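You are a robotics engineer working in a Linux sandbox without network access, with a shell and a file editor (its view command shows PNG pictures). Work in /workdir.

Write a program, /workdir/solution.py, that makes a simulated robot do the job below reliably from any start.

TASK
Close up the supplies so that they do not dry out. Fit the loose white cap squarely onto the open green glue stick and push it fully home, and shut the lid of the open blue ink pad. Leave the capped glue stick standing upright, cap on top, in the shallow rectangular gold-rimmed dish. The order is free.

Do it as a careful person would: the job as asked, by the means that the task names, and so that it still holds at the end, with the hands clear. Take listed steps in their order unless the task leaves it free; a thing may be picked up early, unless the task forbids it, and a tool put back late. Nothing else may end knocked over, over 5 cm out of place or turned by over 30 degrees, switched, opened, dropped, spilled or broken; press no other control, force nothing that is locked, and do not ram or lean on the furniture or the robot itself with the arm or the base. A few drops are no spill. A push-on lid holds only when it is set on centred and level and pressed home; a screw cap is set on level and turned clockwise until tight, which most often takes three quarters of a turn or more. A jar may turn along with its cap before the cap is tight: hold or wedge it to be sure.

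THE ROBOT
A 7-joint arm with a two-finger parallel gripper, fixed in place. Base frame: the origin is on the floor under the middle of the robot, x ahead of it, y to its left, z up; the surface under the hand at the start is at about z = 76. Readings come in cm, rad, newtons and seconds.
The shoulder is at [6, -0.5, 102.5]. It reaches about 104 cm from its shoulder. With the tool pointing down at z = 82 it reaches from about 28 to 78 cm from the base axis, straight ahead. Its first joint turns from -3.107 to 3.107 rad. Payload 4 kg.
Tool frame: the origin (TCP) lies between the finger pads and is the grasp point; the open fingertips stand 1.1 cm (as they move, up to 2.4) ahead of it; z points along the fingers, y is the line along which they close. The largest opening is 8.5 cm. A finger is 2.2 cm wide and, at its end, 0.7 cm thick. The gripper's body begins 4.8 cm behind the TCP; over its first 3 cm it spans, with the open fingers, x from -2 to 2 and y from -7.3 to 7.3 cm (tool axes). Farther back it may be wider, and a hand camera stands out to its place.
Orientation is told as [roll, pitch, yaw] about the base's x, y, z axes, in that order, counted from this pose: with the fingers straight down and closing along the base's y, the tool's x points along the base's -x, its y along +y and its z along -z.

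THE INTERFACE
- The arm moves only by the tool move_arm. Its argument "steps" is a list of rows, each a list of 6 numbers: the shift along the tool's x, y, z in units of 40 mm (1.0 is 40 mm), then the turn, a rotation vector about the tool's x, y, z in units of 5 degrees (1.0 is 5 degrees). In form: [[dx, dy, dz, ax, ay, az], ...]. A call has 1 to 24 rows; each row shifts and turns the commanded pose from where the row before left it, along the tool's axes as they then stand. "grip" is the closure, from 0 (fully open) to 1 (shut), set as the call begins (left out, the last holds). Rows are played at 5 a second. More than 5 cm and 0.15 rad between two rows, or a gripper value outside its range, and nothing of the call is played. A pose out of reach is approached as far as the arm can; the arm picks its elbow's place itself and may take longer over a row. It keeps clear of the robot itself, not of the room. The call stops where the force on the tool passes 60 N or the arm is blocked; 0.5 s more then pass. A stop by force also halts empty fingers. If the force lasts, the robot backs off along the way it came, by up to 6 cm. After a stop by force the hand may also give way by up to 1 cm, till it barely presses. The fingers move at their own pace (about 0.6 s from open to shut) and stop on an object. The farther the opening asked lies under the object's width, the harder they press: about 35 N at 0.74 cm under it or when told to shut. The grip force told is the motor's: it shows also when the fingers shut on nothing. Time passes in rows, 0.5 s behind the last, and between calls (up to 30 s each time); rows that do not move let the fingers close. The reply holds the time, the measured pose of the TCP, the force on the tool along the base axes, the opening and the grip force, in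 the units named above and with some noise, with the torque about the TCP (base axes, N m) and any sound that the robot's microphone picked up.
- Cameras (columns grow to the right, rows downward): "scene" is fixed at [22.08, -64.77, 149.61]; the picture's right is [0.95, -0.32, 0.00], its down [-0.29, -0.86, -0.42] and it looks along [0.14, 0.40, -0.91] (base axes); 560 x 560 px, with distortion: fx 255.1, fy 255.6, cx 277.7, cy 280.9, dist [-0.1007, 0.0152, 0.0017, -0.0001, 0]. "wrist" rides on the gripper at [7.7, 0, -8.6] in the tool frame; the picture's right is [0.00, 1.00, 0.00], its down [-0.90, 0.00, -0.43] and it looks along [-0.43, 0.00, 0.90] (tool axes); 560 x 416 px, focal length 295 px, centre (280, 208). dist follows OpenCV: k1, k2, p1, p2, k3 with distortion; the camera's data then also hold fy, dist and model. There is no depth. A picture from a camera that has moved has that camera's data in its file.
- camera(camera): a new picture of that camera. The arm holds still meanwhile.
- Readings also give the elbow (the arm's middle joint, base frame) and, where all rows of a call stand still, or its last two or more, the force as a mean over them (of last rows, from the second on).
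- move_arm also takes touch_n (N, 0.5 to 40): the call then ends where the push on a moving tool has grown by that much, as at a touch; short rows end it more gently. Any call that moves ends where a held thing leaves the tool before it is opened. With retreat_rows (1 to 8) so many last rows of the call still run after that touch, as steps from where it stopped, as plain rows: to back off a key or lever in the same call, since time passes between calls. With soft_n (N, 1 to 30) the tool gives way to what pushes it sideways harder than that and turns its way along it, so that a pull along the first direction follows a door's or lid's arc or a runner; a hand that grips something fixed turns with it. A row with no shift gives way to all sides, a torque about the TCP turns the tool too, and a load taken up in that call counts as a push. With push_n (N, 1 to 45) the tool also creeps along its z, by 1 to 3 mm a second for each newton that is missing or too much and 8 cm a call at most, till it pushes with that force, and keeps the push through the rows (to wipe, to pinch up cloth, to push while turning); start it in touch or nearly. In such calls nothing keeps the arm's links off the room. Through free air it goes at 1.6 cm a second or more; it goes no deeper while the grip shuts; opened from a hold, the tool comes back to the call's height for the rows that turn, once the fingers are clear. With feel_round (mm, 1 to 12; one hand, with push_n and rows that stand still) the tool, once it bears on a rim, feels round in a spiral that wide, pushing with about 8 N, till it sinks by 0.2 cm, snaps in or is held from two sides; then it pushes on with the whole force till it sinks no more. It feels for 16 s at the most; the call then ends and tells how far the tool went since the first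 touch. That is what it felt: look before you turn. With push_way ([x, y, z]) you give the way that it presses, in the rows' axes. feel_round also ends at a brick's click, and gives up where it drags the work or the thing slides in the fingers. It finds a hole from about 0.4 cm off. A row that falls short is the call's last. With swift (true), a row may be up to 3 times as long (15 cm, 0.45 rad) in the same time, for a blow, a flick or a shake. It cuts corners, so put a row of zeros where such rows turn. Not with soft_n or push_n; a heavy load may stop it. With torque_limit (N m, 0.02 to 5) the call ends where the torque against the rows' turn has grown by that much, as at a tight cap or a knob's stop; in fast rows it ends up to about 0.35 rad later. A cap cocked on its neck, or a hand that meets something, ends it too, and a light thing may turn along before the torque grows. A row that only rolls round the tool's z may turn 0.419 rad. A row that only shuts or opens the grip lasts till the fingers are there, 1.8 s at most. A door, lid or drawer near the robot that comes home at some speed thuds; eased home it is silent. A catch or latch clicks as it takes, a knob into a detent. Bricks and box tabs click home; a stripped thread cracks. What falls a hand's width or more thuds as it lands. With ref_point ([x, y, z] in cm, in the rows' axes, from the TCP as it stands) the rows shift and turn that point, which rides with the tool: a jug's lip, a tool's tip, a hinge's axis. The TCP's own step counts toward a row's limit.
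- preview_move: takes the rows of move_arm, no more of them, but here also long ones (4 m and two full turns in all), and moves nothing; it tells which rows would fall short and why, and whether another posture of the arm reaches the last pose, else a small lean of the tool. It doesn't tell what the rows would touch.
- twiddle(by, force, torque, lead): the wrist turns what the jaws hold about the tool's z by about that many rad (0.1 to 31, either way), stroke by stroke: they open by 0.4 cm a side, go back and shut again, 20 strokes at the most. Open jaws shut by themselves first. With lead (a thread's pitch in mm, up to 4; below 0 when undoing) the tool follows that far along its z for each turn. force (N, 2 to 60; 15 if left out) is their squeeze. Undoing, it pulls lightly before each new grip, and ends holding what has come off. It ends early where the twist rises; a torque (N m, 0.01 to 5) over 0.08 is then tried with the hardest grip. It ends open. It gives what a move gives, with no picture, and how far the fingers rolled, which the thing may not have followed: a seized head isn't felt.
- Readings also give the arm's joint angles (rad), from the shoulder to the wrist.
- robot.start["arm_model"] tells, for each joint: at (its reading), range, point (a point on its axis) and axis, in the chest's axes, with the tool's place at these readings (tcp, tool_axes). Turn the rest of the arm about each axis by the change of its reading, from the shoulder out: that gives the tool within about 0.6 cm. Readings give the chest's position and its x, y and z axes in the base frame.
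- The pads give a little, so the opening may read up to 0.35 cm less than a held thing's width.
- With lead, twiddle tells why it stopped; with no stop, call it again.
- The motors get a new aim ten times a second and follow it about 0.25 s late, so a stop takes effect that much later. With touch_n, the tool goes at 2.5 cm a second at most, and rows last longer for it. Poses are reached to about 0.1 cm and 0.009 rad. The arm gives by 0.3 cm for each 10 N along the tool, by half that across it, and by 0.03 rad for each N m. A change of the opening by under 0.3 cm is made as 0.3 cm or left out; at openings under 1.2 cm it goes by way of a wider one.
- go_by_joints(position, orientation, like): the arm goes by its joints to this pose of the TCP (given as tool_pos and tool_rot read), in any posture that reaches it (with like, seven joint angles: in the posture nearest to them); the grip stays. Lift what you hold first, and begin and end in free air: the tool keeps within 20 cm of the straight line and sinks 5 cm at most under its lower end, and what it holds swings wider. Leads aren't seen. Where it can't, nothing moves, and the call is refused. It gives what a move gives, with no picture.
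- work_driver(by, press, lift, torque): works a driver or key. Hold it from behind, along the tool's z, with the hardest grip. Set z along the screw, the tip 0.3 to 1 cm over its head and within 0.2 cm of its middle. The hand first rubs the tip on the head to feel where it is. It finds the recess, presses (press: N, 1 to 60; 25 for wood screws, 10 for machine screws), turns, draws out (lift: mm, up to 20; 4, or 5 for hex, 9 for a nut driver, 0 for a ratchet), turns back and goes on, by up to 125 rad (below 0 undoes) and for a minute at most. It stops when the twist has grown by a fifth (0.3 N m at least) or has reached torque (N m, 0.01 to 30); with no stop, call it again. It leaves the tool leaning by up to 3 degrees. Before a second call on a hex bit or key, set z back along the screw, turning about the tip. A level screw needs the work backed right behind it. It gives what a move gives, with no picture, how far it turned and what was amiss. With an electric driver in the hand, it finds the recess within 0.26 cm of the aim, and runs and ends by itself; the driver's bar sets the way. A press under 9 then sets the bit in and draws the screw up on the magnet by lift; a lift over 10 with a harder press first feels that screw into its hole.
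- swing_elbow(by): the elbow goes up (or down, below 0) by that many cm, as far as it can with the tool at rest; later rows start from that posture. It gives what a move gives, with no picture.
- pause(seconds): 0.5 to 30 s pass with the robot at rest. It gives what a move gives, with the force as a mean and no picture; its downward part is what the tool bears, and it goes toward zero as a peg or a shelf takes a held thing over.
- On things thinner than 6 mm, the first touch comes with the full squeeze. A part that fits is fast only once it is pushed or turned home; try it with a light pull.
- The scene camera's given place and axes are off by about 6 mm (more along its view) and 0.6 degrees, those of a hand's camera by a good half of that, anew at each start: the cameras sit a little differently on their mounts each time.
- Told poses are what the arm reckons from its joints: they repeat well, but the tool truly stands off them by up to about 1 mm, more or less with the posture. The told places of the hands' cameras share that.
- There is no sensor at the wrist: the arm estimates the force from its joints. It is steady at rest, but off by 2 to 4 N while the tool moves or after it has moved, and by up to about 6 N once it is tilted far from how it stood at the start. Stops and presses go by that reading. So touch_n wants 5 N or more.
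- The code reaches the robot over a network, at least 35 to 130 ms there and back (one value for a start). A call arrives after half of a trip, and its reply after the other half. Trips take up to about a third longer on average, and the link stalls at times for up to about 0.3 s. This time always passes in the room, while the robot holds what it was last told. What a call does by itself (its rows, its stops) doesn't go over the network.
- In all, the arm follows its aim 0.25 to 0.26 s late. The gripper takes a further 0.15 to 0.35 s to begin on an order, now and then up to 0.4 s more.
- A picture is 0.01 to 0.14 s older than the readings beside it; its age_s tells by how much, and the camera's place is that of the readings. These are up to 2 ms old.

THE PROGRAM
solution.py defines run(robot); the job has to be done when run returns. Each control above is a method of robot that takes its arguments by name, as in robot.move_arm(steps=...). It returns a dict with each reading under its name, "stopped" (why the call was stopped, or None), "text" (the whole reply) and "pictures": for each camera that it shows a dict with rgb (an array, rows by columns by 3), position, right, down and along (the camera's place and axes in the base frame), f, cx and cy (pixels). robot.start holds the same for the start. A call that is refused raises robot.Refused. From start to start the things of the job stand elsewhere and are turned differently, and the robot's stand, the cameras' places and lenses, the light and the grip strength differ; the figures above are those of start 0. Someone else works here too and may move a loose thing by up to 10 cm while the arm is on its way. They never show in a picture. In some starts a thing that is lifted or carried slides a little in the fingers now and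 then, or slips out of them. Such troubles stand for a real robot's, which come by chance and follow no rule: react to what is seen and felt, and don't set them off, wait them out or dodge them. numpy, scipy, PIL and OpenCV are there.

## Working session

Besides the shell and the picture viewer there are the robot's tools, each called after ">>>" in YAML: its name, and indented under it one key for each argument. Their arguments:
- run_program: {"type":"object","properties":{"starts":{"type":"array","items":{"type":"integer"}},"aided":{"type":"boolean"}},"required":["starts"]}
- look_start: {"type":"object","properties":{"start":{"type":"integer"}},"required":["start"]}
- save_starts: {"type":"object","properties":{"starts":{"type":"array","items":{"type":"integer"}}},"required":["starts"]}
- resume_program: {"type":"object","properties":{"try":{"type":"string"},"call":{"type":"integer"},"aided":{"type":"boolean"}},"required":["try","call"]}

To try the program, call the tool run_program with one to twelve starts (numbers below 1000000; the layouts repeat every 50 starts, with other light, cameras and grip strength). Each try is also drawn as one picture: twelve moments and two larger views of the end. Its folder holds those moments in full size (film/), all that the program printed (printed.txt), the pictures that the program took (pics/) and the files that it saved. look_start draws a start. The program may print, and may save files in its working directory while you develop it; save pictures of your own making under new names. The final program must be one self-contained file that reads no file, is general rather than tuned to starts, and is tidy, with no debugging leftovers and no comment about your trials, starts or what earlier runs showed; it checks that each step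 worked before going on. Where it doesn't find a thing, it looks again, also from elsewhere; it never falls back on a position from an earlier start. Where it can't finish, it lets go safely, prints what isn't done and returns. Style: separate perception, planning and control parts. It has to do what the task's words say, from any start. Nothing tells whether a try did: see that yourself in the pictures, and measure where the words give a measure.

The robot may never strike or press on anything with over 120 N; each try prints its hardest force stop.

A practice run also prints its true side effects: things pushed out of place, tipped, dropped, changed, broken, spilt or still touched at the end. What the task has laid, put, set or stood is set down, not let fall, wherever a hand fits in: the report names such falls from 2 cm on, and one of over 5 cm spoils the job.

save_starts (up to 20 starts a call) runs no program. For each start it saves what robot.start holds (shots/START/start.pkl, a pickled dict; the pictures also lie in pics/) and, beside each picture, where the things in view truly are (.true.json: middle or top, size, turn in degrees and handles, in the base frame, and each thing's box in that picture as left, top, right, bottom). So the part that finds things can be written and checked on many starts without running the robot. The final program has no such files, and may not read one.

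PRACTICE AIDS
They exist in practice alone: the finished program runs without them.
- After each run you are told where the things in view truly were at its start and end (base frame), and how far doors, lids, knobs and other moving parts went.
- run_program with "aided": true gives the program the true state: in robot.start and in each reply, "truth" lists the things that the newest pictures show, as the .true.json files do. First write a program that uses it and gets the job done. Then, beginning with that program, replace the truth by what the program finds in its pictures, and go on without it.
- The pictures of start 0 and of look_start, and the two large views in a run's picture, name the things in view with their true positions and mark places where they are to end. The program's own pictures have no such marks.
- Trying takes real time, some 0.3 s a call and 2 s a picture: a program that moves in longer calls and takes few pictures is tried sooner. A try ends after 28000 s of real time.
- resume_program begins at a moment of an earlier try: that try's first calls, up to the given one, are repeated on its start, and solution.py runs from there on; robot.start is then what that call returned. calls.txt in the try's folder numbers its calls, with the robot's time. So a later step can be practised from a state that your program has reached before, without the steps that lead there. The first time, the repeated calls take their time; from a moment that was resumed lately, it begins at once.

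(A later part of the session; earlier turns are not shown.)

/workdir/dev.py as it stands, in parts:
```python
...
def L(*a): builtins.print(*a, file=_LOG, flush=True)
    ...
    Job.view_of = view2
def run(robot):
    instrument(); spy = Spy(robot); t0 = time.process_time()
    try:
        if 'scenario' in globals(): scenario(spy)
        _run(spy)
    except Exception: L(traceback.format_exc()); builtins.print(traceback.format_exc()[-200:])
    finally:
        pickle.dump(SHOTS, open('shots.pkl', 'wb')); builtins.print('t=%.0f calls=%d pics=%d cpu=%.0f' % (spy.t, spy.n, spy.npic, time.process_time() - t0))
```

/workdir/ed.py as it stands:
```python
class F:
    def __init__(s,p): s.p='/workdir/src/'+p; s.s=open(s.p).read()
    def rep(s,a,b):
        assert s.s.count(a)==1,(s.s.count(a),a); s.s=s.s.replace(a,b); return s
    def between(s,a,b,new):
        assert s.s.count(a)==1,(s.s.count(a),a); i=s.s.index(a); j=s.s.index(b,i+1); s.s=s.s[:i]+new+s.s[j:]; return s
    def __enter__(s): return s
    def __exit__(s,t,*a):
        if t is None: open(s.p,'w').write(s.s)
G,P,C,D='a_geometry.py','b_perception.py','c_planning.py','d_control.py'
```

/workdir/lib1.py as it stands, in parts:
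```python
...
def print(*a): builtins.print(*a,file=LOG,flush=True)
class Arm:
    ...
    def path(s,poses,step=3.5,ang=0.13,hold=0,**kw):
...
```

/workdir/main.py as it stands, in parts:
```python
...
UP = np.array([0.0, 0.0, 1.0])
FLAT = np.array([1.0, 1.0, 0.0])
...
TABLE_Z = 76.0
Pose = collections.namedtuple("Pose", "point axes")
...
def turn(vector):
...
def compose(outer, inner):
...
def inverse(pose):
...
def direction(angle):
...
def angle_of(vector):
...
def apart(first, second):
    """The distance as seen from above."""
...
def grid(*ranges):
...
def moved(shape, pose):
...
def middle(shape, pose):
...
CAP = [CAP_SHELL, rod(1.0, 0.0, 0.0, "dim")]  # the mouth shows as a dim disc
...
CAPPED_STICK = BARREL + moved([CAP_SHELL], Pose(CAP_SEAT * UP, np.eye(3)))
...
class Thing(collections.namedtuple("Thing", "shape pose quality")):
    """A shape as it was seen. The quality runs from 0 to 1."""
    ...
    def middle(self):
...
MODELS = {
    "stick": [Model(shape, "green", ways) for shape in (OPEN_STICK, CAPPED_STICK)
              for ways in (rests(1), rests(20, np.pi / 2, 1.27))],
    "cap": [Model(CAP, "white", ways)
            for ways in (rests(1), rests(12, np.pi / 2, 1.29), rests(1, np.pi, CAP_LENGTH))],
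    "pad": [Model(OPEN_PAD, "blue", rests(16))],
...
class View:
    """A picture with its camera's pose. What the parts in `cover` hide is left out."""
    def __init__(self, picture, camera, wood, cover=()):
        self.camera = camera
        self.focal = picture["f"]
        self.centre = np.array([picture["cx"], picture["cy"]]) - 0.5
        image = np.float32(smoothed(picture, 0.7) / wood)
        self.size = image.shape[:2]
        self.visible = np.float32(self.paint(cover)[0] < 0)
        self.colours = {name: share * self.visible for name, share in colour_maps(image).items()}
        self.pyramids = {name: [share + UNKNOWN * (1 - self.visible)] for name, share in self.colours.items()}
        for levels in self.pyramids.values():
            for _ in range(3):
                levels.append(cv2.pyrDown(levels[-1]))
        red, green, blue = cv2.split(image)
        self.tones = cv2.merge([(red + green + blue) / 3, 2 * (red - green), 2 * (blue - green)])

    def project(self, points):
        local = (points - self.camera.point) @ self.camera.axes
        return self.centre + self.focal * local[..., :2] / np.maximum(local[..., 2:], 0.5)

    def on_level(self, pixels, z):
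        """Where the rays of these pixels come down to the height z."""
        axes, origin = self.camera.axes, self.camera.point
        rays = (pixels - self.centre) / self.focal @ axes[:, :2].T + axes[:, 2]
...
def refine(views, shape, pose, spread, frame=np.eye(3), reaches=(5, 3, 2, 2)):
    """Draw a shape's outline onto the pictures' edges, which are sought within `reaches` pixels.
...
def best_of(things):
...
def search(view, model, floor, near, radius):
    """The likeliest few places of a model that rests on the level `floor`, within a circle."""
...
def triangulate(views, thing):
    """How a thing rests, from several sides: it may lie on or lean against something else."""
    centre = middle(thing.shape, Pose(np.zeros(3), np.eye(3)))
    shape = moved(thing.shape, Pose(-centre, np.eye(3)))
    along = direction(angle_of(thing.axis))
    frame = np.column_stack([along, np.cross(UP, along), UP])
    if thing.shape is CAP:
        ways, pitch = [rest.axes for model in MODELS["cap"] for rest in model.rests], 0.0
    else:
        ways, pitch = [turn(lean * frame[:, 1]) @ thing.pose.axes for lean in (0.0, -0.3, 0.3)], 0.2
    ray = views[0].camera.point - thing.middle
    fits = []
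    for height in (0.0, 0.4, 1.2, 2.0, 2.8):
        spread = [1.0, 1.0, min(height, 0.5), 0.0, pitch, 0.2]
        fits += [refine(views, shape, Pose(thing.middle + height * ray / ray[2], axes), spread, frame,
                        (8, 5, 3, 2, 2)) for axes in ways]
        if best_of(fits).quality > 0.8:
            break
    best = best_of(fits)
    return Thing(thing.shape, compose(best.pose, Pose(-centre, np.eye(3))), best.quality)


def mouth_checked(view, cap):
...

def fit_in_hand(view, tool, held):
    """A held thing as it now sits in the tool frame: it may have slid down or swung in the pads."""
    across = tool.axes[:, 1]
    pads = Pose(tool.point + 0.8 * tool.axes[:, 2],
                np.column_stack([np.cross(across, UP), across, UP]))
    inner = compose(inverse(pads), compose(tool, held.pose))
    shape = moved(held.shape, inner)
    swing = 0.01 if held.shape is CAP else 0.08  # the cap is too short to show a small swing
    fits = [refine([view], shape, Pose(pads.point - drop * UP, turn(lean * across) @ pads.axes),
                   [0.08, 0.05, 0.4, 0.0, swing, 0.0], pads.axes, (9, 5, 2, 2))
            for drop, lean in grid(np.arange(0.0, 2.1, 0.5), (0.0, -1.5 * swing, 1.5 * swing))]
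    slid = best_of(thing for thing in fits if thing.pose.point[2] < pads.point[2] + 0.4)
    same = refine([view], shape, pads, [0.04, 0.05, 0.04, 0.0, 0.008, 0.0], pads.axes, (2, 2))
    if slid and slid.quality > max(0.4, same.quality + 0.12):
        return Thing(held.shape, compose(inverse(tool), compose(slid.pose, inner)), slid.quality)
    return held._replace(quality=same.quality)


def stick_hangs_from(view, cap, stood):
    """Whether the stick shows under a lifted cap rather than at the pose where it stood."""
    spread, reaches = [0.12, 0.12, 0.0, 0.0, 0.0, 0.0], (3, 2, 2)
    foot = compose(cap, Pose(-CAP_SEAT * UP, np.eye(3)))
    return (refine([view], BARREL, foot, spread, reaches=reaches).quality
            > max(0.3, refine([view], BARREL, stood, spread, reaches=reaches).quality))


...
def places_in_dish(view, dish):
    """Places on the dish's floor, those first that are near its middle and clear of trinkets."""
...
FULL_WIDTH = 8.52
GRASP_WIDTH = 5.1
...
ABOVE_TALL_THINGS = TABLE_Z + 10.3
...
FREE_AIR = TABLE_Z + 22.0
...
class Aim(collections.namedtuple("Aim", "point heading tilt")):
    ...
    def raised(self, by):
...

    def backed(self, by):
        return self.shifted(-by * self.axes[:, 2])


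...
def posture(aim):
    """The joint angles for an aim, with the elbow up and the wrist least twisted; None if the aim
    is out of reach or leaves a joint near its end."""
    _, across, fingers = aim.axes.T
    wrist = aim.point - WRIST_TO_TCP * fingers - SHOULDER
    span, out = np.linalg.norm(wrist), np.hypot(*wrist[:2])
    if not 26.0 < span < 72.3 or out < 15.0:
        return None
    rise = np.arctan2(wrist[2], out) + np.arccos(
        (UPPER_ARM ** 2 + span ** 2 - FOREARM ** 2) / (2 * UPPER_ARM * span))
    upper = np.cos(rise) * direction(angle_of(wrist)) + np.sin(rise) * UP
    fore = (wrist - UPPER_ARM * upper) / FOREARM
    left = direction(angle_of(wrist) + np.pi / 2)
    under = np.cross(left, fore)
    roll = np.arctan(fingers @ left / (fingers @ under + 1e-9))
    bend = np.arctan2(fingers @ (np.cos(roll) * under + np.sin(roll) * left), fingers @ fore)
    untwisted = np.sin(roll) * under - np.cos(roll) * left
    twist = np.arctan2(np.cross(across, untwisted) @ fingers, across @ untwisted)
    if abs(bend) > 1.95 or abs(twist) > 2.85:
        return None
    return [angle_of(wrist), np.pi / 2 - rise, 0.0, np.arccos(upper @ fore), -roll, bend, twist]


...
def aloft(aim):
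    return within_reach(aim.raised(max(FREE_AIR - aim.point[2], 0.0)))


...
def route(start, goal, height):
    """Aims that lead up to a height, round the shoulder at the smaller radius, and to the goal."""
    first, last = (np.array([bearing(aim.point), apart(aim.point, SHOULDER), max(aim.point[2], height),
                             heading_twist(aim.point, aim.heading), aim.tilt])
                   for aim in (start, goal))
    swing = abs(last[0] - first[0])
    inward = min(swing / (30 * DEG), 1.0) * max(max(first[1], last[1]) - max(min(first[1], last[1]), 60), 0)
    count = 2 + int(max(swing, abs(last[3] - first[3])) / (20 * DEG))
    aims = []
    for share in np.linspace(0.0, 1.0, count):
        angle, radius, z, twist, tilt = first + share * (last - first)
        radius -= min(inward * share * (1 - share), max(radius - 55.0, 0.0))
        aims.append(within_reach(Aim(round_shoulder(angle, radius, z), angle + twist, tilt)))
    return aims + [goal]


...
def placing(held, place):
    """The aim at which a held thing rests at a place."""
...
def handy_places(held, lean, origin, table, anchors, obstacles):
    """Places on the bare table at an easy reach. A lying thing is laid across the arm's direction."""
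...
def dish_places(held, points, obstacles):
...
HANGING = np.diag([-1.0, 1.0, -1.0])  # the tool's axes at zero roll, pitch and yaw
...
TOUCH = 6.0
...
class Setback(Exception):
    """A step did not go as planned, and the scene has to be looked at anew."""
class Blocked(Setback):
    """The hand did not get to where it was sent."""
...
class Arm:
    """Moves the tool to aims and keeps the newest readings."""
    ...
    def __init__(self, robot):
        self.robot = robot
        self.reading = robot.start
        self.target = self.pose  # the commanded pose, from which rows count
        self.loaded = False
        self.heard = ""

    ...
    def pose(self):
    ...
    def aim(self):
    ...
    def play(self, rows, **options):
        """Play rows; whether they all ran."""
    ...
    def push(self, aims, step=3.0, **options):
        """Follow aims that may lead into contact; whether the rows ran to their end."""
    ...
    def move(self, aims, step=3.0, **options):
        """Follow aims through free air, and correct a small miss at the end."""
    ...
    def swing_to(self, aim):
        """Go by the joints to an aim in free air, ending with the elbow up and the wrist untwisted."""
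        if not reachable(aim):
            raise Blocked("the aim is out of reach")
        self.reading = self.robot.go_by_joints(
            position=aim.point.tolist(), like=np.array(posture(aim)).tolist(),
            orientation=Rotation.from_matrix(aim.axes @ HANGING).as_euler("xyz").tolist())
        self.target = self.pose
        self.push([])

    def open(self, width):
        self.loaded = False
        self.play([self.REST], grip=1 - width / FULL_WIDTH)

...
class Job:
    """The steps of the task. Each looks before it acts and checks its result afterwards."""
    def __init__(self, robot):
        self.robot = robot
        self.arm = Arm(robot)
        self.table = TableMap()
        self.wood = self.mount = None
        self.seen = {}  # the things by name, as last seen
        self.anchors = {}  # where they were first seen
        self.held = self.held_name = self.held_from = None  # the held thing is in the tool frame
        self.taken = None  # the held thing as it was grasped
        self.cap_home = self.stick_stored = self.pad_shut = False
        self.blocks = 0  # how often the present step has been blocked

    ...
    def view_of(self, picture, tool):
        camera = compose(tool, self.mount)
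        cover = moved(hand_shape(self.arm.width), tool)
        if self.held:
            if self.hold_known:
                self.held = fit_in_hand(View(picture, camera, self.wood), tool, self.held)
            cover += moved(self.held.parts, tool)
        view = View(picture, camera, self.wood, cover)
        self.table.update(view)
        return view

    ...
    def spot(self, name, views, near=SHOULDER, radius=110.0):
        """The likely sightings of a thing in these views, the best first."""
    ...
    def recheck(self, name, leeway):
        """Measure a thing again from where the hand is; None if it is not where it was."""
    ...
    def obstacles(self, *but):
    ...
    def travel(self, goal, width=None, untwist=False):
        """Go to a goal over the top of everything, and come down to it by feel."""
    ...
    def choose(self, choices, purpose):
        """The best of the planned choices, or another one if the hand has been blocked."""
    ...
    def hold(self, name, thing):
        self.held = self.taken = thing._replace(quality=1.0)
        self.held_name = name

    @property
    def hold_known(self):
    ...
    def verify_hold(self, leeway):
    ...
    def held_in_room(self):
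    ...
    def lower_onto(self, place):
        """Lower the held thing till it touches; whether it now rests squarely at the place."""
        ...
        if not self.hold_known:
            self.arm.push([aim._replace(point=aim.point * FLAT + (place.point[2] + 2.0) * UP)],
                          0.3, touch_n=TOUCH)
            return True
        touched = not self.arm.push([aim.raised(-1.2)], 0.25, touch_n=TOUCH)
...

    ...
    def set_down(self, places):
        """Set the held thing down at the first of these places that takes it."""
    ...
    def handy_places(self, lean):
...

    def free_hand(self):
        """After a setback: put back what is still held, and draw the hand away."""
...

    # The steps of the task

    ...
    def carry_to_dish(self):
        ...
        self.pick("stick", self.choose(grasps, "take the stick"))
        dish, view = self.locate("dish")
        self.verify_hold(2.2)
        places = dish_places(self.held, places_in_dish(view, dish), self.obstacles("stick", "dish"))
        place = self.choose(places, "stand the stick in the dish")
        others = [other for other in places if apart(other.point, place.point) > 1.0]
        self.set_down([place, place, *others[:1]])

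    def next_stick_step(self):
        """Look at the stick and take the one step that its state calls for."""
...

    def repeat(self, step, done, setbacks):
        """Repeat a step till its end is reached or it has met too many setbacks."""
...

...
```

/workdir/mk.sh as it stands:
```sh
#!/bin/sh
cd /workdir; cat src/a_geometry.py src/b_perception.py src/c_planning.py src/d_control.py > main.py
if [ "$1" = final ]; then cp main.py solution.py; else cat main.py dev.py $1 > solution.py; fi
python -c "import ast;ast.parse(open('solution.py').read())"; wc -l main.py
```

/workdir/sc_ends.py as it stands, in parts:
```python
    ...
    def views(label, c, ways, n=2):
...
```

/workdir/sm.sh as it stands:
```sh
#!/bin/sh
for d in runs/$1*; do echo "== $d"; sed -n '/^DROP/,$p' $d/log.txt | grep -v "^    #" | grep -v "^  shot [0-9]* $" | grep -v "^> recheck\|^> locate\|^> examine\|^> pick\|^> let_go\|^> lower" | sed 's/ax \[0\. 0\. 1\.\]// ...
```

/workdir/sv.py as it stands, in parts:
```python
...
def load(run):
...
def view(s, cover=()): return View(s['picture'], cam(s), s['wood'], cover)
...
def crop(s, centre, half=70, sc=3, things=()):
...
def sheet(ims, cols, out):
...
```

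```bash
cd /workdir && for s in 41 12 37; do echo == $s; grep -n -B4 "left the tool" runs/020_start$s/log.txt | grep -v "^--" | sed 's/ q \[[^]]*\]//; s/  */ /g' | cut -c1-150; done; ./sm.sh 020_start12 90 | grep -v "^ shot"
```

```text
== 41
104- #74 move n=7 {'touch_n': 8.0} [55.36, -30.1, 78.9] F [-0.7, -0.6, 0.6] w 5.12 0.0 t 166.8 
105- #75 move n=1 {'grip': 0.8} [55.35, -30.09, 78.9] F [-0.8, -0.4, 0.6] w 2.6 35.0 t 168.7 
106- #76 move n=2 [55.35, -30.1, 78.9] F [-0.7, -0.5, 0.6] w 2.6 35.5 t 169.7 
107-> hover_over_stick
108: #78 move n=15 [66.23, -28.97, 89.41] F [0.0, -2.1, 0.0] w 1.52 0.0 t 172.3 stopped in row 11: the held thing left the tool; the command thud {'st
142- #101 move n=7 {'touch_n': 8.0} [59.13, -27.4, 78.29] F [0.1, -2.0, -1.5] w 5.12 0.0 t 211.2 
143- #102 move n=1 {'grip': 0.8} [59.12, -27.4, 78.28] F [0.3, -2.0, -1.4] w 2.64 29.1 t 212.4 
144- #103 move n=2 [59.13, -27.4, 78.29] F [0.3, -2.0, -1.5] w 2.64 28.7 t 213.4 
145-> lower_onto
146: #105 move n=24 [56.34, -33.25, 89.06] F [-0.5, -2.0, -0.8] w 1.72 0.0 t 218.4 stopped in row 21: the held thing left the tool; the command {'stop
178- #125 move n=1 {'grip': 0.8} [55.5, -38.57, 78.91] F [0.1, -0.2, -0.4] w 2.56 31.8 t 262.7 
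179- #126 move n=2 [55.5, -38.57, 78.91] F [0.2, -0.2, -0.4] w 2.56 32.1 t 263.7 
180-> lower_onto
181- #128 move n=21 [55.03, -35.38, 89.18] F [0.1, -3.5, -2.8] w 2.56 31.6 t 268.6 
182: #129 move n=12 {'touch_n': 12.0} [55.02, -35.4, 82.14] F [0.5, -3.5, -1.2] w 1.68 0.0 t 271.9 stopped in row 8: the held thing left the tool; the
== 12
67- #50 move n=7 {'touch_n': 8.0} [61.0, 17.95, 78.96] F [-1.0, -0.4, -0.2] w 5.07 0.0 t 135.1 
68- #51 move n=1 {'grip': 0.8} [61.01, 17.95, 78.96] F [-0.9, -0.6, -0.3] w 2.65 33.8 t 136.3 
69- #52 move n=2 [61.01, 17.95, 78.96] F [-0.9, -0.3, -0.2] w 2.65 34.1 t 137.3 
70-> hover_over_stick
71: #54 move n=17 [53.26, 8.78, 89.5] F [0.2, 0.9, -0.6] w 1.67 0.0 t 139.9 stopped in row 11: the held thing left the tool; the command {'stopped in 
105- #77 move n=1 {'grip': 0.8} [46.81, 7.59, 78.83] F [0.4, 1.6, -0.7] w 2.69 33.9 t 178.1 
106- #78 move n=2 [46.82, 7.59, 78.83] F [0.4, 1.6, -0.8] w 2.69 33.8 t 179.0 
107-> lower_onto
108- #80 move n=24 [60.57, 13.63, 89.09] F [-2.4, -0.9, 0.4] w 2.65 33.3 t 184.8 
109: #81 move n=7 [62.33, 14.49, 89.06] F [-2.2, -1.7, 1.2] w 1.67 0.1 t 185.8 stopped in row 3: the held thing left the tool; the commande thud {'sto
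407- #298 move n=7 {'touch_n': 8.0} [64.87, 13.06, 78.85] F [-1.6, -2.4, 2.7] w 5.17 0.1 t 613.4 
408- #299 move n=1 {'grip': 0.8} [64.87, 13.06, 78.86] F [-1.8, -2.1, 2.6] w 2.48 31.6 t 615.2 
409- #300 move n=2 [64.87, 13.06, 78.86] F [-1.7, -2.5, 2.6] w 2.48 31.6 t 616.2 
410-> lower_onto
411: #302 move n=24 [64.55, 13.55, 87.47] F [-0.3, 1.3, -1.0] w 1.56 0.1 t 621.4 stopped in row 21: the held thing left the tool; the command {'stoppe
== 37
67- #50 move n=7 {'touch_n': 8.0} [55.86, -30.41, 78.96] F [-0.5, 1.8, 0.2] w 5.08 0.0 t 127.5 
68- #51 move n=1 {'grip': 0.8} [55.86, -30.42, 78.96] F [-0.5, 1.6, 0.1] w 2.63 36.2 t 128.9 
69- #52 move n=2 [55.86, -30.42, 78.96] F [-0.5, 1.7, 0.0] w 2.63 36.6 t 129.8 
70-> hover_over_stick
71: #54 move n=17 [40.59, -27.85, 89.57] F [-0.9, 1.9, -0.4] w 1.69 0.2 t 132.8 stopped in row 12: the held thing left the tool; the command {'stopped
== runs/020_start12
DROP
< locate raised Setback('what was held has slipped out')
< carry_to_dish raised Setback('what was held has slipped out')
> free_hand
 note stick capped q0.91 mid [72.06 4.91 77.27] ax [ 0.93 -0.36 0.06] TRUE [71.6, 5.1, 77.4] tilt 88
> stand_up stick
 note stick capped q0.72 mid [71.97 4.94 77.27] ax [ 0.93 -0.36 0.06] TRUE [71.6, 5.1, 77.4] tilt 88
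 note stick capped q0.64 mid [71.98 4.95 77.27] ax [ 0.93 -0.35 0.06] TRUE [71.6, 5.1, 77.4] tilt 88
< lower_onto True
 note stick capped q0.89 mid [63.97 15.94 77.27] ax [ 0.26 -0.96 0.04] TRUE [63.8, 16.5, 77.3] tilt 90
> stand_up stick
 note stick capped q0.78 mid [63.98 15.92 77.27] ax [ 0.27 -0.96 0.04] TRUE [63.8, 16.5, 77.3] tilt 90
 note stick capped q0.78 mid [64. 15.93 77.27] ax [ 0.27 -0.96 0.04] TRUE [63.8, 16.5, 77.3] tilt 90
< lower_onto False
< lower_onto False
< stand_up raised Setback('the stick finds no firm footing')
> free_hand
< lower_onto True
 note stick capped q0.89 mid [64.68 13.72 77.27] ax [ 0.27 -0.96 0.03] TRUE [64.5, 14.2, 77.3] tilt 90
> stand_up stick
 note stick capped q0.75 mid [64.67 13.73 77.27] ax [ 0.27 -0.96 0.03] TRUE [64.5, 14.2, 77.3] tilt 90
 note stick capped q0.73 mid [64.67 13.74 77.27] ax [ 0.27 -0.96 0.03] TRUE [64.5, 14.2, 77.3] tilt 90
< lower_onto raised Setback('what was held has slipped out')
< stand_up raised Setback('what was held has slipped out')
> free_hand
 note stick capped q0.88 mid [73.13 12.13 77.27] ax [1. 0.05 0.01] TRUE [72.7, 12.1, 77.3] tilt 90
> stand_up stick
 note stick capped q0.80 mid [73.15 12.12 77.27] ax [1. 0.05 0.01] TRUE [72.7, 12.1, 77.3] tilt 90
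 note stick capped q0.81 mid [73.15 12.17 77.27] ax [1. 0.05 0.01] TRUE [72.7, 12.1, 77.3] tilt 90
< lower_onto True
 note stick capped q0.89 mid [63.92 18.02 77.27] ax [ 0.29 -0.96 0.02] TRUE [63.7, 18.5, 77.3] tilt 90
> stand_up stick
 note stick capped q0.78 mid [63.88 18.06 77.27] ax [ 0.29 -0.96 0.02] TRUE [63.7, 18.5, 77.3] tilt 90
 note stick capped q0.76 mid [63.9 18.05 77.27] ax [ 0.29 -0.96 0.02] TRUE [63.7, 18.5, 77.3] tilt 90
< lower_onto True
 note stick capped q0.66 mid [64.04 17.99 80.68] TRUE [64.0, 18.0, 80.1] tilt 0
> carry_to_dish
 note dish dish q0.73 mid [ 85.66 -35.95 77.95] TRUE [85.7, -35.9, 77.1] tilt 0
 note stick capped q0.49 mid [63.95 17.99 80.68] TRUE [64.0, 18.0, 80.1] tilt 0
 note stick capped q0.40 mid [63.96 18. 80.68] TRUE [64.0, 18.0, 80.1] tilt 0
 note dish dish q0.65 mid [ 85.68 -35.95 77.95] TRUE [85.7, -35.9, 77.1] tilt 0
< lower_onto True
 note stick capped q0.65 mid [ 85.49 -37.58 81.27] TRUE [85.5, -37.5, 80.8] tilt 0
 note dish dish q0.61 mid [ 85.66 -35.99 77.95] TRUE [85.7, -35.9, 77.1] tilt 0
```

```bash
cd /workdir && grep -B22 -m2 "< lower_onto False" runs/020_start12/log.txt | sed 's/  */ /g' | cut -c1-170 | tail -30; grep -h "SLID" runs/020*/log.txt | cut -c1-150
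```

```text
 #246 go_b n=0 [65.0, 12.14, 97.99] F [-0.3, -2.0, 0.6] w 5.64 0.0 q [-0.0, 0.8, 0.0, 0.9, -0.4, 1.6, -1.3] t 509.6 
 #247 move n=2 [65.01, 12.15, 98.01] F [-0.3, -2.1, 0.4] w 5.64 0.0 q [-0.0, 0.8, -0.0, 0.9, -0.4, 1.6, -1.3] t 510.6 
 #248 move n=2 {'grip': 0.4} [65.01, 12.15, 98.01] F [-0.2, -1.9, 0.2] w 5.13 0.1 q [-0.0, 0.8, -0.0, 0.9, -0.4, 1.6, -1.3] t 512.0 
 #249 move n=14 {'touch_n': 12.0} [64.99, 12.18, 86.19] F [0.5, -1.4, 2.5] w 5.13 0.0 q [-0.0, 0.9, -0.0, 1.1, -0.4, 1.3, -1.2] t 517.6 
> recheck stick
 shot 54 
 note stick capped q0.78 mid [63.98 15.92 77.27] ax [ 0.27 -0.96 0.04] TRUE [63.8, 16.5, 77.3] tilt 90
 #251 move n=6 {'touch_n': 8.0} [64.6, 13.7, 82.51] F [-0.1, -2.0, 2.8] w 5.13 0.1 q [0.0, 1.0, -0.0, 1.1, -0.4, 1.2, -1.1] t 520.5 
> recheck stick
 shot 55 
 note stick capped q0.78 mid [64. 15.93 77.27] ax [ 0.27 -0.96 0.04] TRUE [63.8, 16.5, 77.3] tilt 90
 #253 move n=7 {'touch_n': 8.0} [64.15, 15.3, 78.86] F [-0.3, -2.6, 1.9] w 5.13 0.1 q [0.0, 1.0, -0.0, 1.2, -0.4, 1.1, -1.1] t 523.4 
 #254 move n=1 {'grip': 0.8} [64.15, 15.31, 78.88] F [-0.2, -2.5, 1.9] w 2.48 31.5 q [0.0, 1.0, -0.0, 1.2, -0.4, 1.1, -1.1] t 525.4 
 #255 move n=2 [64.15, 15.31, 78.88] F [-0.3, -2.4, 1.8] w 2.48 31.5 q [0.0, 1.0, -0.0, 1.2, -0.4, 1.1, -1.1] t 526.3 
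> lower_onto
 #257 move n=24 [62.48, 16.35, 87.46] F [0.6, 2.1, -1.6] w 2.48 30.8 q [1.5, 1.3, 1.3, 2.1, 0.5, -0.4, -1.8] t 532.1 
 #258 move n=6 {'touch_n': 12.0} [62.47, 16.32, 83.66] F [1.2, 2.2, 0.1] w 2.48 31.4 q [1.4, 1.4, 1.3, 2.1, 0.4, -0.4, -1.8] t 534.5 
 shot 56 held capped q0.42 mid [63.95 15.93 80.47] ax [-0.16 0.04 0.99] SLID TRUE [64.7, 15.7, 82.4] tilt 6
 #261 move n=4 [62.99, 16.17, 86.35] F [0.3, 2.7, -0.7] w 2.48 31.5 q [1.3, 1.1, 1.2, 2.1, 0.7, -0.3, -1.8] t 538.0 
 shot 57 held capped q0.46 mid [63.96 15.91 82.95] ax [-0.01 0. 1. ] TRUE [65.0, 15.7, 84.7] tilt 16
 #263 move n=16 {'touch_n': 6.0} [63.0, 16.23, 82.9] F [1.3, 2.4, 0.9] w 2.48 30.8 q [1.3, 1.2, 1.2, 2.1, 0.6, -0.3, -1.8] t 543.8 
 shot 58 held capped q0.48 mid [63.97 15.97 79.5 ] ax [-0.01 0. 1. ] TRUE [65.0, 15.7, 81.3] tilt 16
< lower_onto False
 #265 move n=5 [63.02, 16.22, 85.1] F [1.5, 2.3, -1.0] w 2.48 31.0 q [1.3, 1.1, 1.2, 2.1, 0.6, -0.3, -1.8] t 547.5 
> lower_onto
 #267 move n=3 [62.91, 16.25, 86.28] F [0.2, 1.8, -1.8] w 2.48 31.1 q [1.3, 1.1, 1.2, 2.1, 0.7, -0.3, -1.8] t 548.8 
 shot 59 held capped q0.48 mid [63.88 15.99 82.88] ax [-0.01 0. 1. ] TRUE [64.9, 15.7, 84.6] tilt 16
 #269 move n=16 {'touch_n': 6.0} [62.93, 16.25, 82.89] F [1.1, 1.3, -0.2] w 2.48 30.9 q [1.3, 1.2, 1.2, 2.1, 0.6, -0.3, -1.8] t 554.7 
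 shot 60 held capped q0.51 mid [63.9 15.99 79.49] ax [-0.01 0. 1. ] TRUE [64.9, 15.7, 81.2] tilt 16
< lower_onto False
  shot 56 held capped q0.42 mid [63.95 15.93 80.47] ax [-0.16  0.04  0.99] SLID TRUE [64.7, 15.7, 82.4] tilt 6
  shot 82 held capped q0.72 mid [ 66.52 -27.32  88.17] ax [ 0.08 -0.03  1.  ] SLID TRUE [66.5, -27.3, 87.6] tilt 5
  shot 83 held capped q0.64 mid [ 85.58 -37.44  83.18] ax [ 0.08 -0.04  1.  ] SLID TRUE [85.5, -37.5, 82.6] tilt 5
  shot 38 held capped q0.80 mid [ 55.95 -33.82  79.68] ax [-0.56 -0.83 -0.05] SLID TRUE [56.2, -33.5, 79.7] tilt 93
```

```bash
cd /workdir && export OMP_NUM_THREADS=1 && cat > e.py <<'E'
from ed import *
with F(P) as f:
    f.between('''def fit_in_hand(''','''def stick_hangs_from''','''def fit_in_hand(view, tool, held, earlier_up):
    """A held thing as it now sits in the tool frame. It may have swung in the pads and slid down,
    also while `earlier_up` (in the tool frame) still pointed up."""
    across = tool.axes[:, 1]
    pads = Pose(tool.point + 0.8 * tool.axes[:, 2], tool.axes)
    inner = compose(inverse(pads), compose(tool, held.pose))
    shape = moved(held.shape, inner)
    swing = 0.01 if held.shape is CAP else 0.08  # the cap is too short to show a small swing
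    earlier = tool.axes @ earlier_up
    fits = []
    for up in [UP] if earlier[2] > 0.9 else [UP, earlier, (UP + earlier) / np.linalg.norm(UP + earlier)]:
        frame = np.column_stack([np.cross(across, up), across, up])
        for drop, lean in grid(np.arange(0.0, 2.1, 0.5), (0.0, -1.5 * swing, 1.5 * swing)):
            thing = refine([view], shape, Pose(pads.point - drop * up, turn(lean * across) @ pads.axes),
                           [0.08, 0.05, 0.4, 0.0, swing, 0.0], frame, (9, 5, 2, 2))
            if (thing.pose.point - pads.point) @ up < 0.4:
                fits.append(thing)
    slid = best_of(fits)
    same = refine([view], shape, pads, [0.04, 0.05, 0.04, 0.0, 0.008, 0.0], pads.axes, (2, 2))
    if slid and slid.quality > max(0.4, same.quality + 0.12):
        return Thing(held.shape, compose(inverse(tool), compose(slid.pose, inner)), slid.quality)
    return held._replace(quality=same.quality)


''')
    f.between('''    if thing.shape is CAP:
        ways, pitch''','''        if best_of(fits).quality''','''    ray = views[0].camera.point - thing.middle
    fits = []
    for height in (0.0, 0.4, 1.2, 2.0, 2.8):
        pitch = 0.2 if height and thing.shape is not CAP else 0.0
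        if thing.shape is CAP:
            ways = [rest.axes for model in MODELS["cap"] for rest in model.rests]
        else:
            ways = [turn(lean * frame[:, 1]) @ thing.pose.axes for lean in {0.0, -1.5 * pitch, 1.5 * pitch}]
        fits += [refine(views, shape, Pose(thing.middle + height * ray / ray[2], axes),
                        [1.0, 1.0, min(height, 0.5), 0.0, pitch, 0.2], frame, (8, 5, 3, 2, 2))
                 for axes in ways]
''')
with F(C) as f:
    f.rep('''        angle, radius, z, twist, tilt = first + share * (last - first)
''','''        twisting = np.clip(2 * share - (abs(last[3]) > abs(first[3])), 0.0, 1.0)
        angle, radius, z, twist, tilt = first + [share, share, share, twisting, share] * (last - first)
''')
    f.rep('''    """Aims that lead up to a height, round the shoulder at the smaller radius, and to the goal."""''',
'''    """Aims that lead up to a height, round the shoulder at the smaller radius, and to the goal.
    The wrist untwists early and twists late, which keeps it from flipping over."""''')
with F(D) as f:
    f.rep('''                self.held = fit_in_hand(View(picture, camera, self.wood), tool, self.held)
''','''                self.held = fit_in_hand(View(picture, camera, self.wood), tool, self.held, self.held_up)
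                self.held_up = tool.axes[2]
''')
    f.rep('''        self.held_name = name

''','''        self.held_name, self.held_up = name, self.arm.pose.axes[2]

''')
    f.rep('''        self.taken = None  # the held thing as it was grasped
''','''        self.taken = None  # the held thing as it was grasped
        self.held_up = None  # the upward direction in the tool frame when it was last seen
''')
E
python e.py && ./mk.sh && cat > y.py <<'E'
from sv import *
import time
np.set_printoptions(suppress=True,precision=2)
S=load('020_start12'); s=S[56]; tool=Pose(*s['tool']); held=Thing(CAPPED_STICK,Pose(*s['held'][1]),1)
t0=time.time(); h=fit_in_hand(view(s),tool,held,Pose(*S[55]['tool']).axes[2]); w=h._replace(pose=compose(tool,h.pose))
print(w.middle,w.axis,w.quality,time.time()-t0,s['truth']['glue stick'])
o=held._replace(pose=compose(tool,held.pose))
sheet([crop(s,o.middle,150,2,[(o.parts,(255,0,0)),(w.parts,(0,255,0))])],1,'a.png')
E
python y.py
```

```text
1521 main.py
[64.86 15.71 82.93] [ 0.03 -0.01  1.  ] 0.736465671200406 5.849923849105835 {'name': 'glue stick', 'centre': [64.7, 15.7, 82.4], 'size': [2.5, 2.5, 8.3], 'yaw': 31.0, 'tilt': 6, 'foot_top_z': [78.0, 86.7]}
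```

View /workdir/v/a.png

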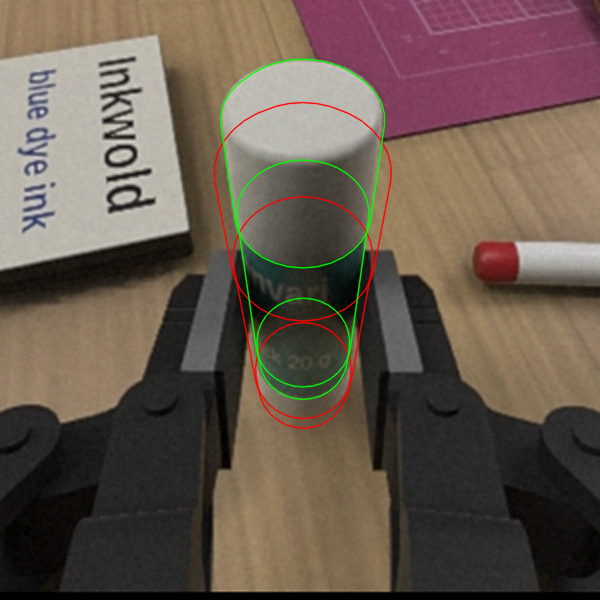

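```bash
cd /workdir && cat > y.py <<'E'
import glob,re,numpy as np,os
for d in sorted(glob.glob('runs/0[12]*')):
    if not os.path.exists(d+'/log.txt'): continue
    first={}; out=[]; picked=set()
    for l in open(d+'/log.txt'):
        if '> hover_over' in l: picked.add('cap')
        if '> press_home' in l: picked.add('stick')
        m=re.search(r'note (\w+) .* TRUE \[([^\]]*)\]',l)
        if m and m[1] not in picked:
            p=np.array(eval(m[2]))
            if m[1] in first and np.linalg.norm(p-first[m[1]])>1: out.append((m[1],first[m[1]].tolist(),p.tolist()))
            first[m[1]]=p
    if out: print(d,out)
E
python y.py; grep -l "someone\|Someone" runs/*/printed.txt runs/*/calls.txt | head; ls runs | wc -l
```

```text
58
```

```bash
cd /workdir && cat > y.py <<'E'
import glob,re,numpy as np,os,json
TN={'stick': 'glue stick', 'cap': 'glue stick cap', 'dish': 'gold-rimmed dish'}
n=0
for d in sorted(glob.glob('runs/0[12]*')):
    if not os.path.exists(d+'/log.txt'): continue
    k=int(d.split('start')[1])%50; T={}; n+=1
    for f in glob.glob('shots/%d/pics/*.true.json'%k):
        x=json.load(open(f)); x=x if isinstance(x,list) else x.get('things',x)
        for t in x: T[t['name']]=t
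    first={}
    for l in open(d+'/log.txt'):
        m=re.search(r'note (\w+) .* TRUE \[([^\]]*)\]',l)
        if m and m[1] not in first: first[m[1]]=np.array(eval(m[2]))
    for a,p in first.items():
        if a in TN and TN[a] in T and np.linalg.norm(p-T[TN[a]]['centre'])>.5: print(d,a,p,T[TN[a]]['centre'])
print(n)
E
python y.py
```

```text
49
```

```bash
cd /workdir && export OMP_NUM_THREADS=1 && cat > e.py <<'E'
from ed import *
with F(D) as f:
    f.between('''        self.reading = self.robot.go_by_joints(''','''        self.target = self.pose
        self.push([])''','''        orientation = Rotation.from_matrix(aim.axes @ HANGING).as_euler("xyz")
        try:
            self.reading = self.robot.go_by_joints(
                position=aim.point.tolist(), orientation=orientation.tolist(), like=posture(aim))
        except self.robot.Refused as refusal:
            raise Blocked("the arm finds no way to its aim") from refusal
''')
    f.between('''    def free_hand(self):''','''    # The steps of the task''','''    def put_back(self):
        """Set the held thing down where it was taken or near by; failing that, lower it on the spot."""
        try:
            self.arm.move([self.arm.aim.raised(2.2)], 1.0)
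            self.set_down([self.held_from, self.held_from, *self.handy_places(self.held_from.lean)[:2]])
        except Setback:
            self.arm.loaded = False
            if self.arm.holds:
                self.arm.push([self.arm.aim.at_height(TABLE_Z + 2.0)], 0.4, touch_n=TOUCH)

    def free_hand(self):
        """After a setback: put back what is still held, and draw the open hand away."""
        if self.held and self.arm.holds:
            self.put_back()
        if self.held:
            lost = self.held_in_room()
            fall = (lost.middle[2] - TABLE_Z - 1.5) * UP
            self.seen[self.held_name] = lost._replace(pose=Pose(lost.pose.point - fall, lost.pose.axes))
            self.held = self.held_name = None
        self.arm.loaded = False
        if self.arm.holds or self.arm.pose.point[2] < ABOVE_TALL_THINGS + 2.0:
            if self.arm.width > 1.0:
                self.arm.open(np.clip(self.arm.width, GRASP_WIDTH, FULL_WIDTH))
            self.arm.push([self.arm.aim.backed(4.0)], 1.5)

''')
    f.rep('''            self.arm.push([aim._replace(point=aim.point * FLAT + (place.point[2] + 2.0) * UP)],
                          0.3, touch_n=TOUCH)
''','''            self.arm.push([aim.at_height(place.point[2] + 2.0)], 0.3, touch_n=TOUCH)
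''')
    f.between('''    def repeat(self, step''','''def run(robot):''','''    def repeat(self, step, done, tries):
        """Repeat a step till its end is reached or the tries are used up."""
        for _ in range(tries):
            if done():
                return
            try:
                step()
                self.blocks = 0
            except Setback as setback:
                print(f"Setback: {setback}.")
                self.blocks += isinstance(setback, Blocked)
                self.free_hand()

    def do(self):
        self.repeat(self.survey, lambda: self.mount is not None, 3)
        if self.mount is not None:
            self.repeat(self.shut_lid, lambda: self.pad_shut, 3)
            self.repeat(self.next_stick_step, lambda: self.stick_stored, 30)
            self.repeat(self.shut_lid, lambda: self.pad_shut, 2)


''')
    f.rep('''        others = [other for other in places if apart(other.point, place.point) > 1.0]
''','''        others = [other for other in places if apart(other.point, place.point) > 1.0]
''')
    f.between('''        dish, view = self.locate("dish")
        self.verify_hold(2.2)''','''    def next_stick_step''','''        for _ in range(3):
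            dish, view = self.locate("dish")
            self.verify_hold(2.2)
            places = dish_places(self.held, places_in_dish(view, dish), self.obstacles("stick", "dish"))
            place = self.choose(places, "stand the stick in the dish")
            self.travel(placing(self.held, place).raised(5.0))
            if self.recheck("dish", 1.0):
                others = [other for other in places if apart(other.point, place.point) > 1.0]
                return self.set_down([place, place, *others[:1]])
        raise Setback("the dish does not stay in its place")

''')
with F(C) as f:
    f.rep('''    def backed(self, by):''','''    def at_height(self, z):
        return self.raised(z - self.point[2])

    def backed(self, by):''')
    f.rep('aim.raised(max(FREE_AIR - aim.point[2], 0.0))','aim.at_height(max(FREE_AIR, aim.point[2]))')
    f.rep('''    return [angle_of(wrist), np.pi / 2 - rise, 0.0, np.arccos(upper @ fore), -roll, bend, twist]''',
'''    angles = angle_of(wrist), np.pi / 2 - rise, 0.0, np.arccos(upper @ fore), -roll, bend, twist
    return [float(angle) for angle in angles]''')
with F(D) as f:
    f.rep('self.play([self.REST], grip=1 - width / FULL_WIDTH)','self.play([self.REST], grip=float(1 - width / FULL_WIDTH))')
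E
python e.py; cat > sc_move.py <<'E'

# ---- practice scenario: believe things to be elsewhere, and let the cap go early once ----
def scenario(spy):
    rng = np.random.default_rng(int(spy.start['pictures']['wrist']['rgb'].sum()))
    todo = {'pad', 'cap', 'hover', 'side', 'dish', 'loose'}
    def shift(job, name):
        t = job.seen[name]; d = rng.uniform(2, 10) * direction(rng.uniform(0, 6.28)); L('SHIFT', name, d.round(1))
        job.seen[name] = t._replace(pose=Pose(t.pose.point + d, turn(rng.uniform(-.3, .3) * UP) @ t.pose.axes)); return job.seen[name]
    loc = Job.locate
    def locate(self, name):
        t, v = loc(self, name)
        key = {'pad': 'pad', 'cap': 'cap', 'stick': 'side' if self.cap_home else None, 'dish': 'dish' if self.held else None}[name]
        if key in todo: todo.remove(key); t = shift(self, name)
        return t, v
    Job.locate = locate
    hov = Job.hover_over_stick
    def hover(self):
        if 'hover' in todo: todo.remove('hover'); shift(self, 'stick')
        return hov(self)
    Job.hover_over_stick = hover
    ph = Job.press_home
    def press(self, aim):
        if 'loose' in todo:
            todo.remove('loose'); L('LOOSE'); self.arm.push([aim.raised(rng.uniform(.9, 2.2))], .4)
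            self.arm.play([Arm.REST], grip=.6); self.arm.push([])
        return ph(self, aim)
    Job.press_home = press
E
./mk.sh sc_move.py
```

```text
1530 main.py
```

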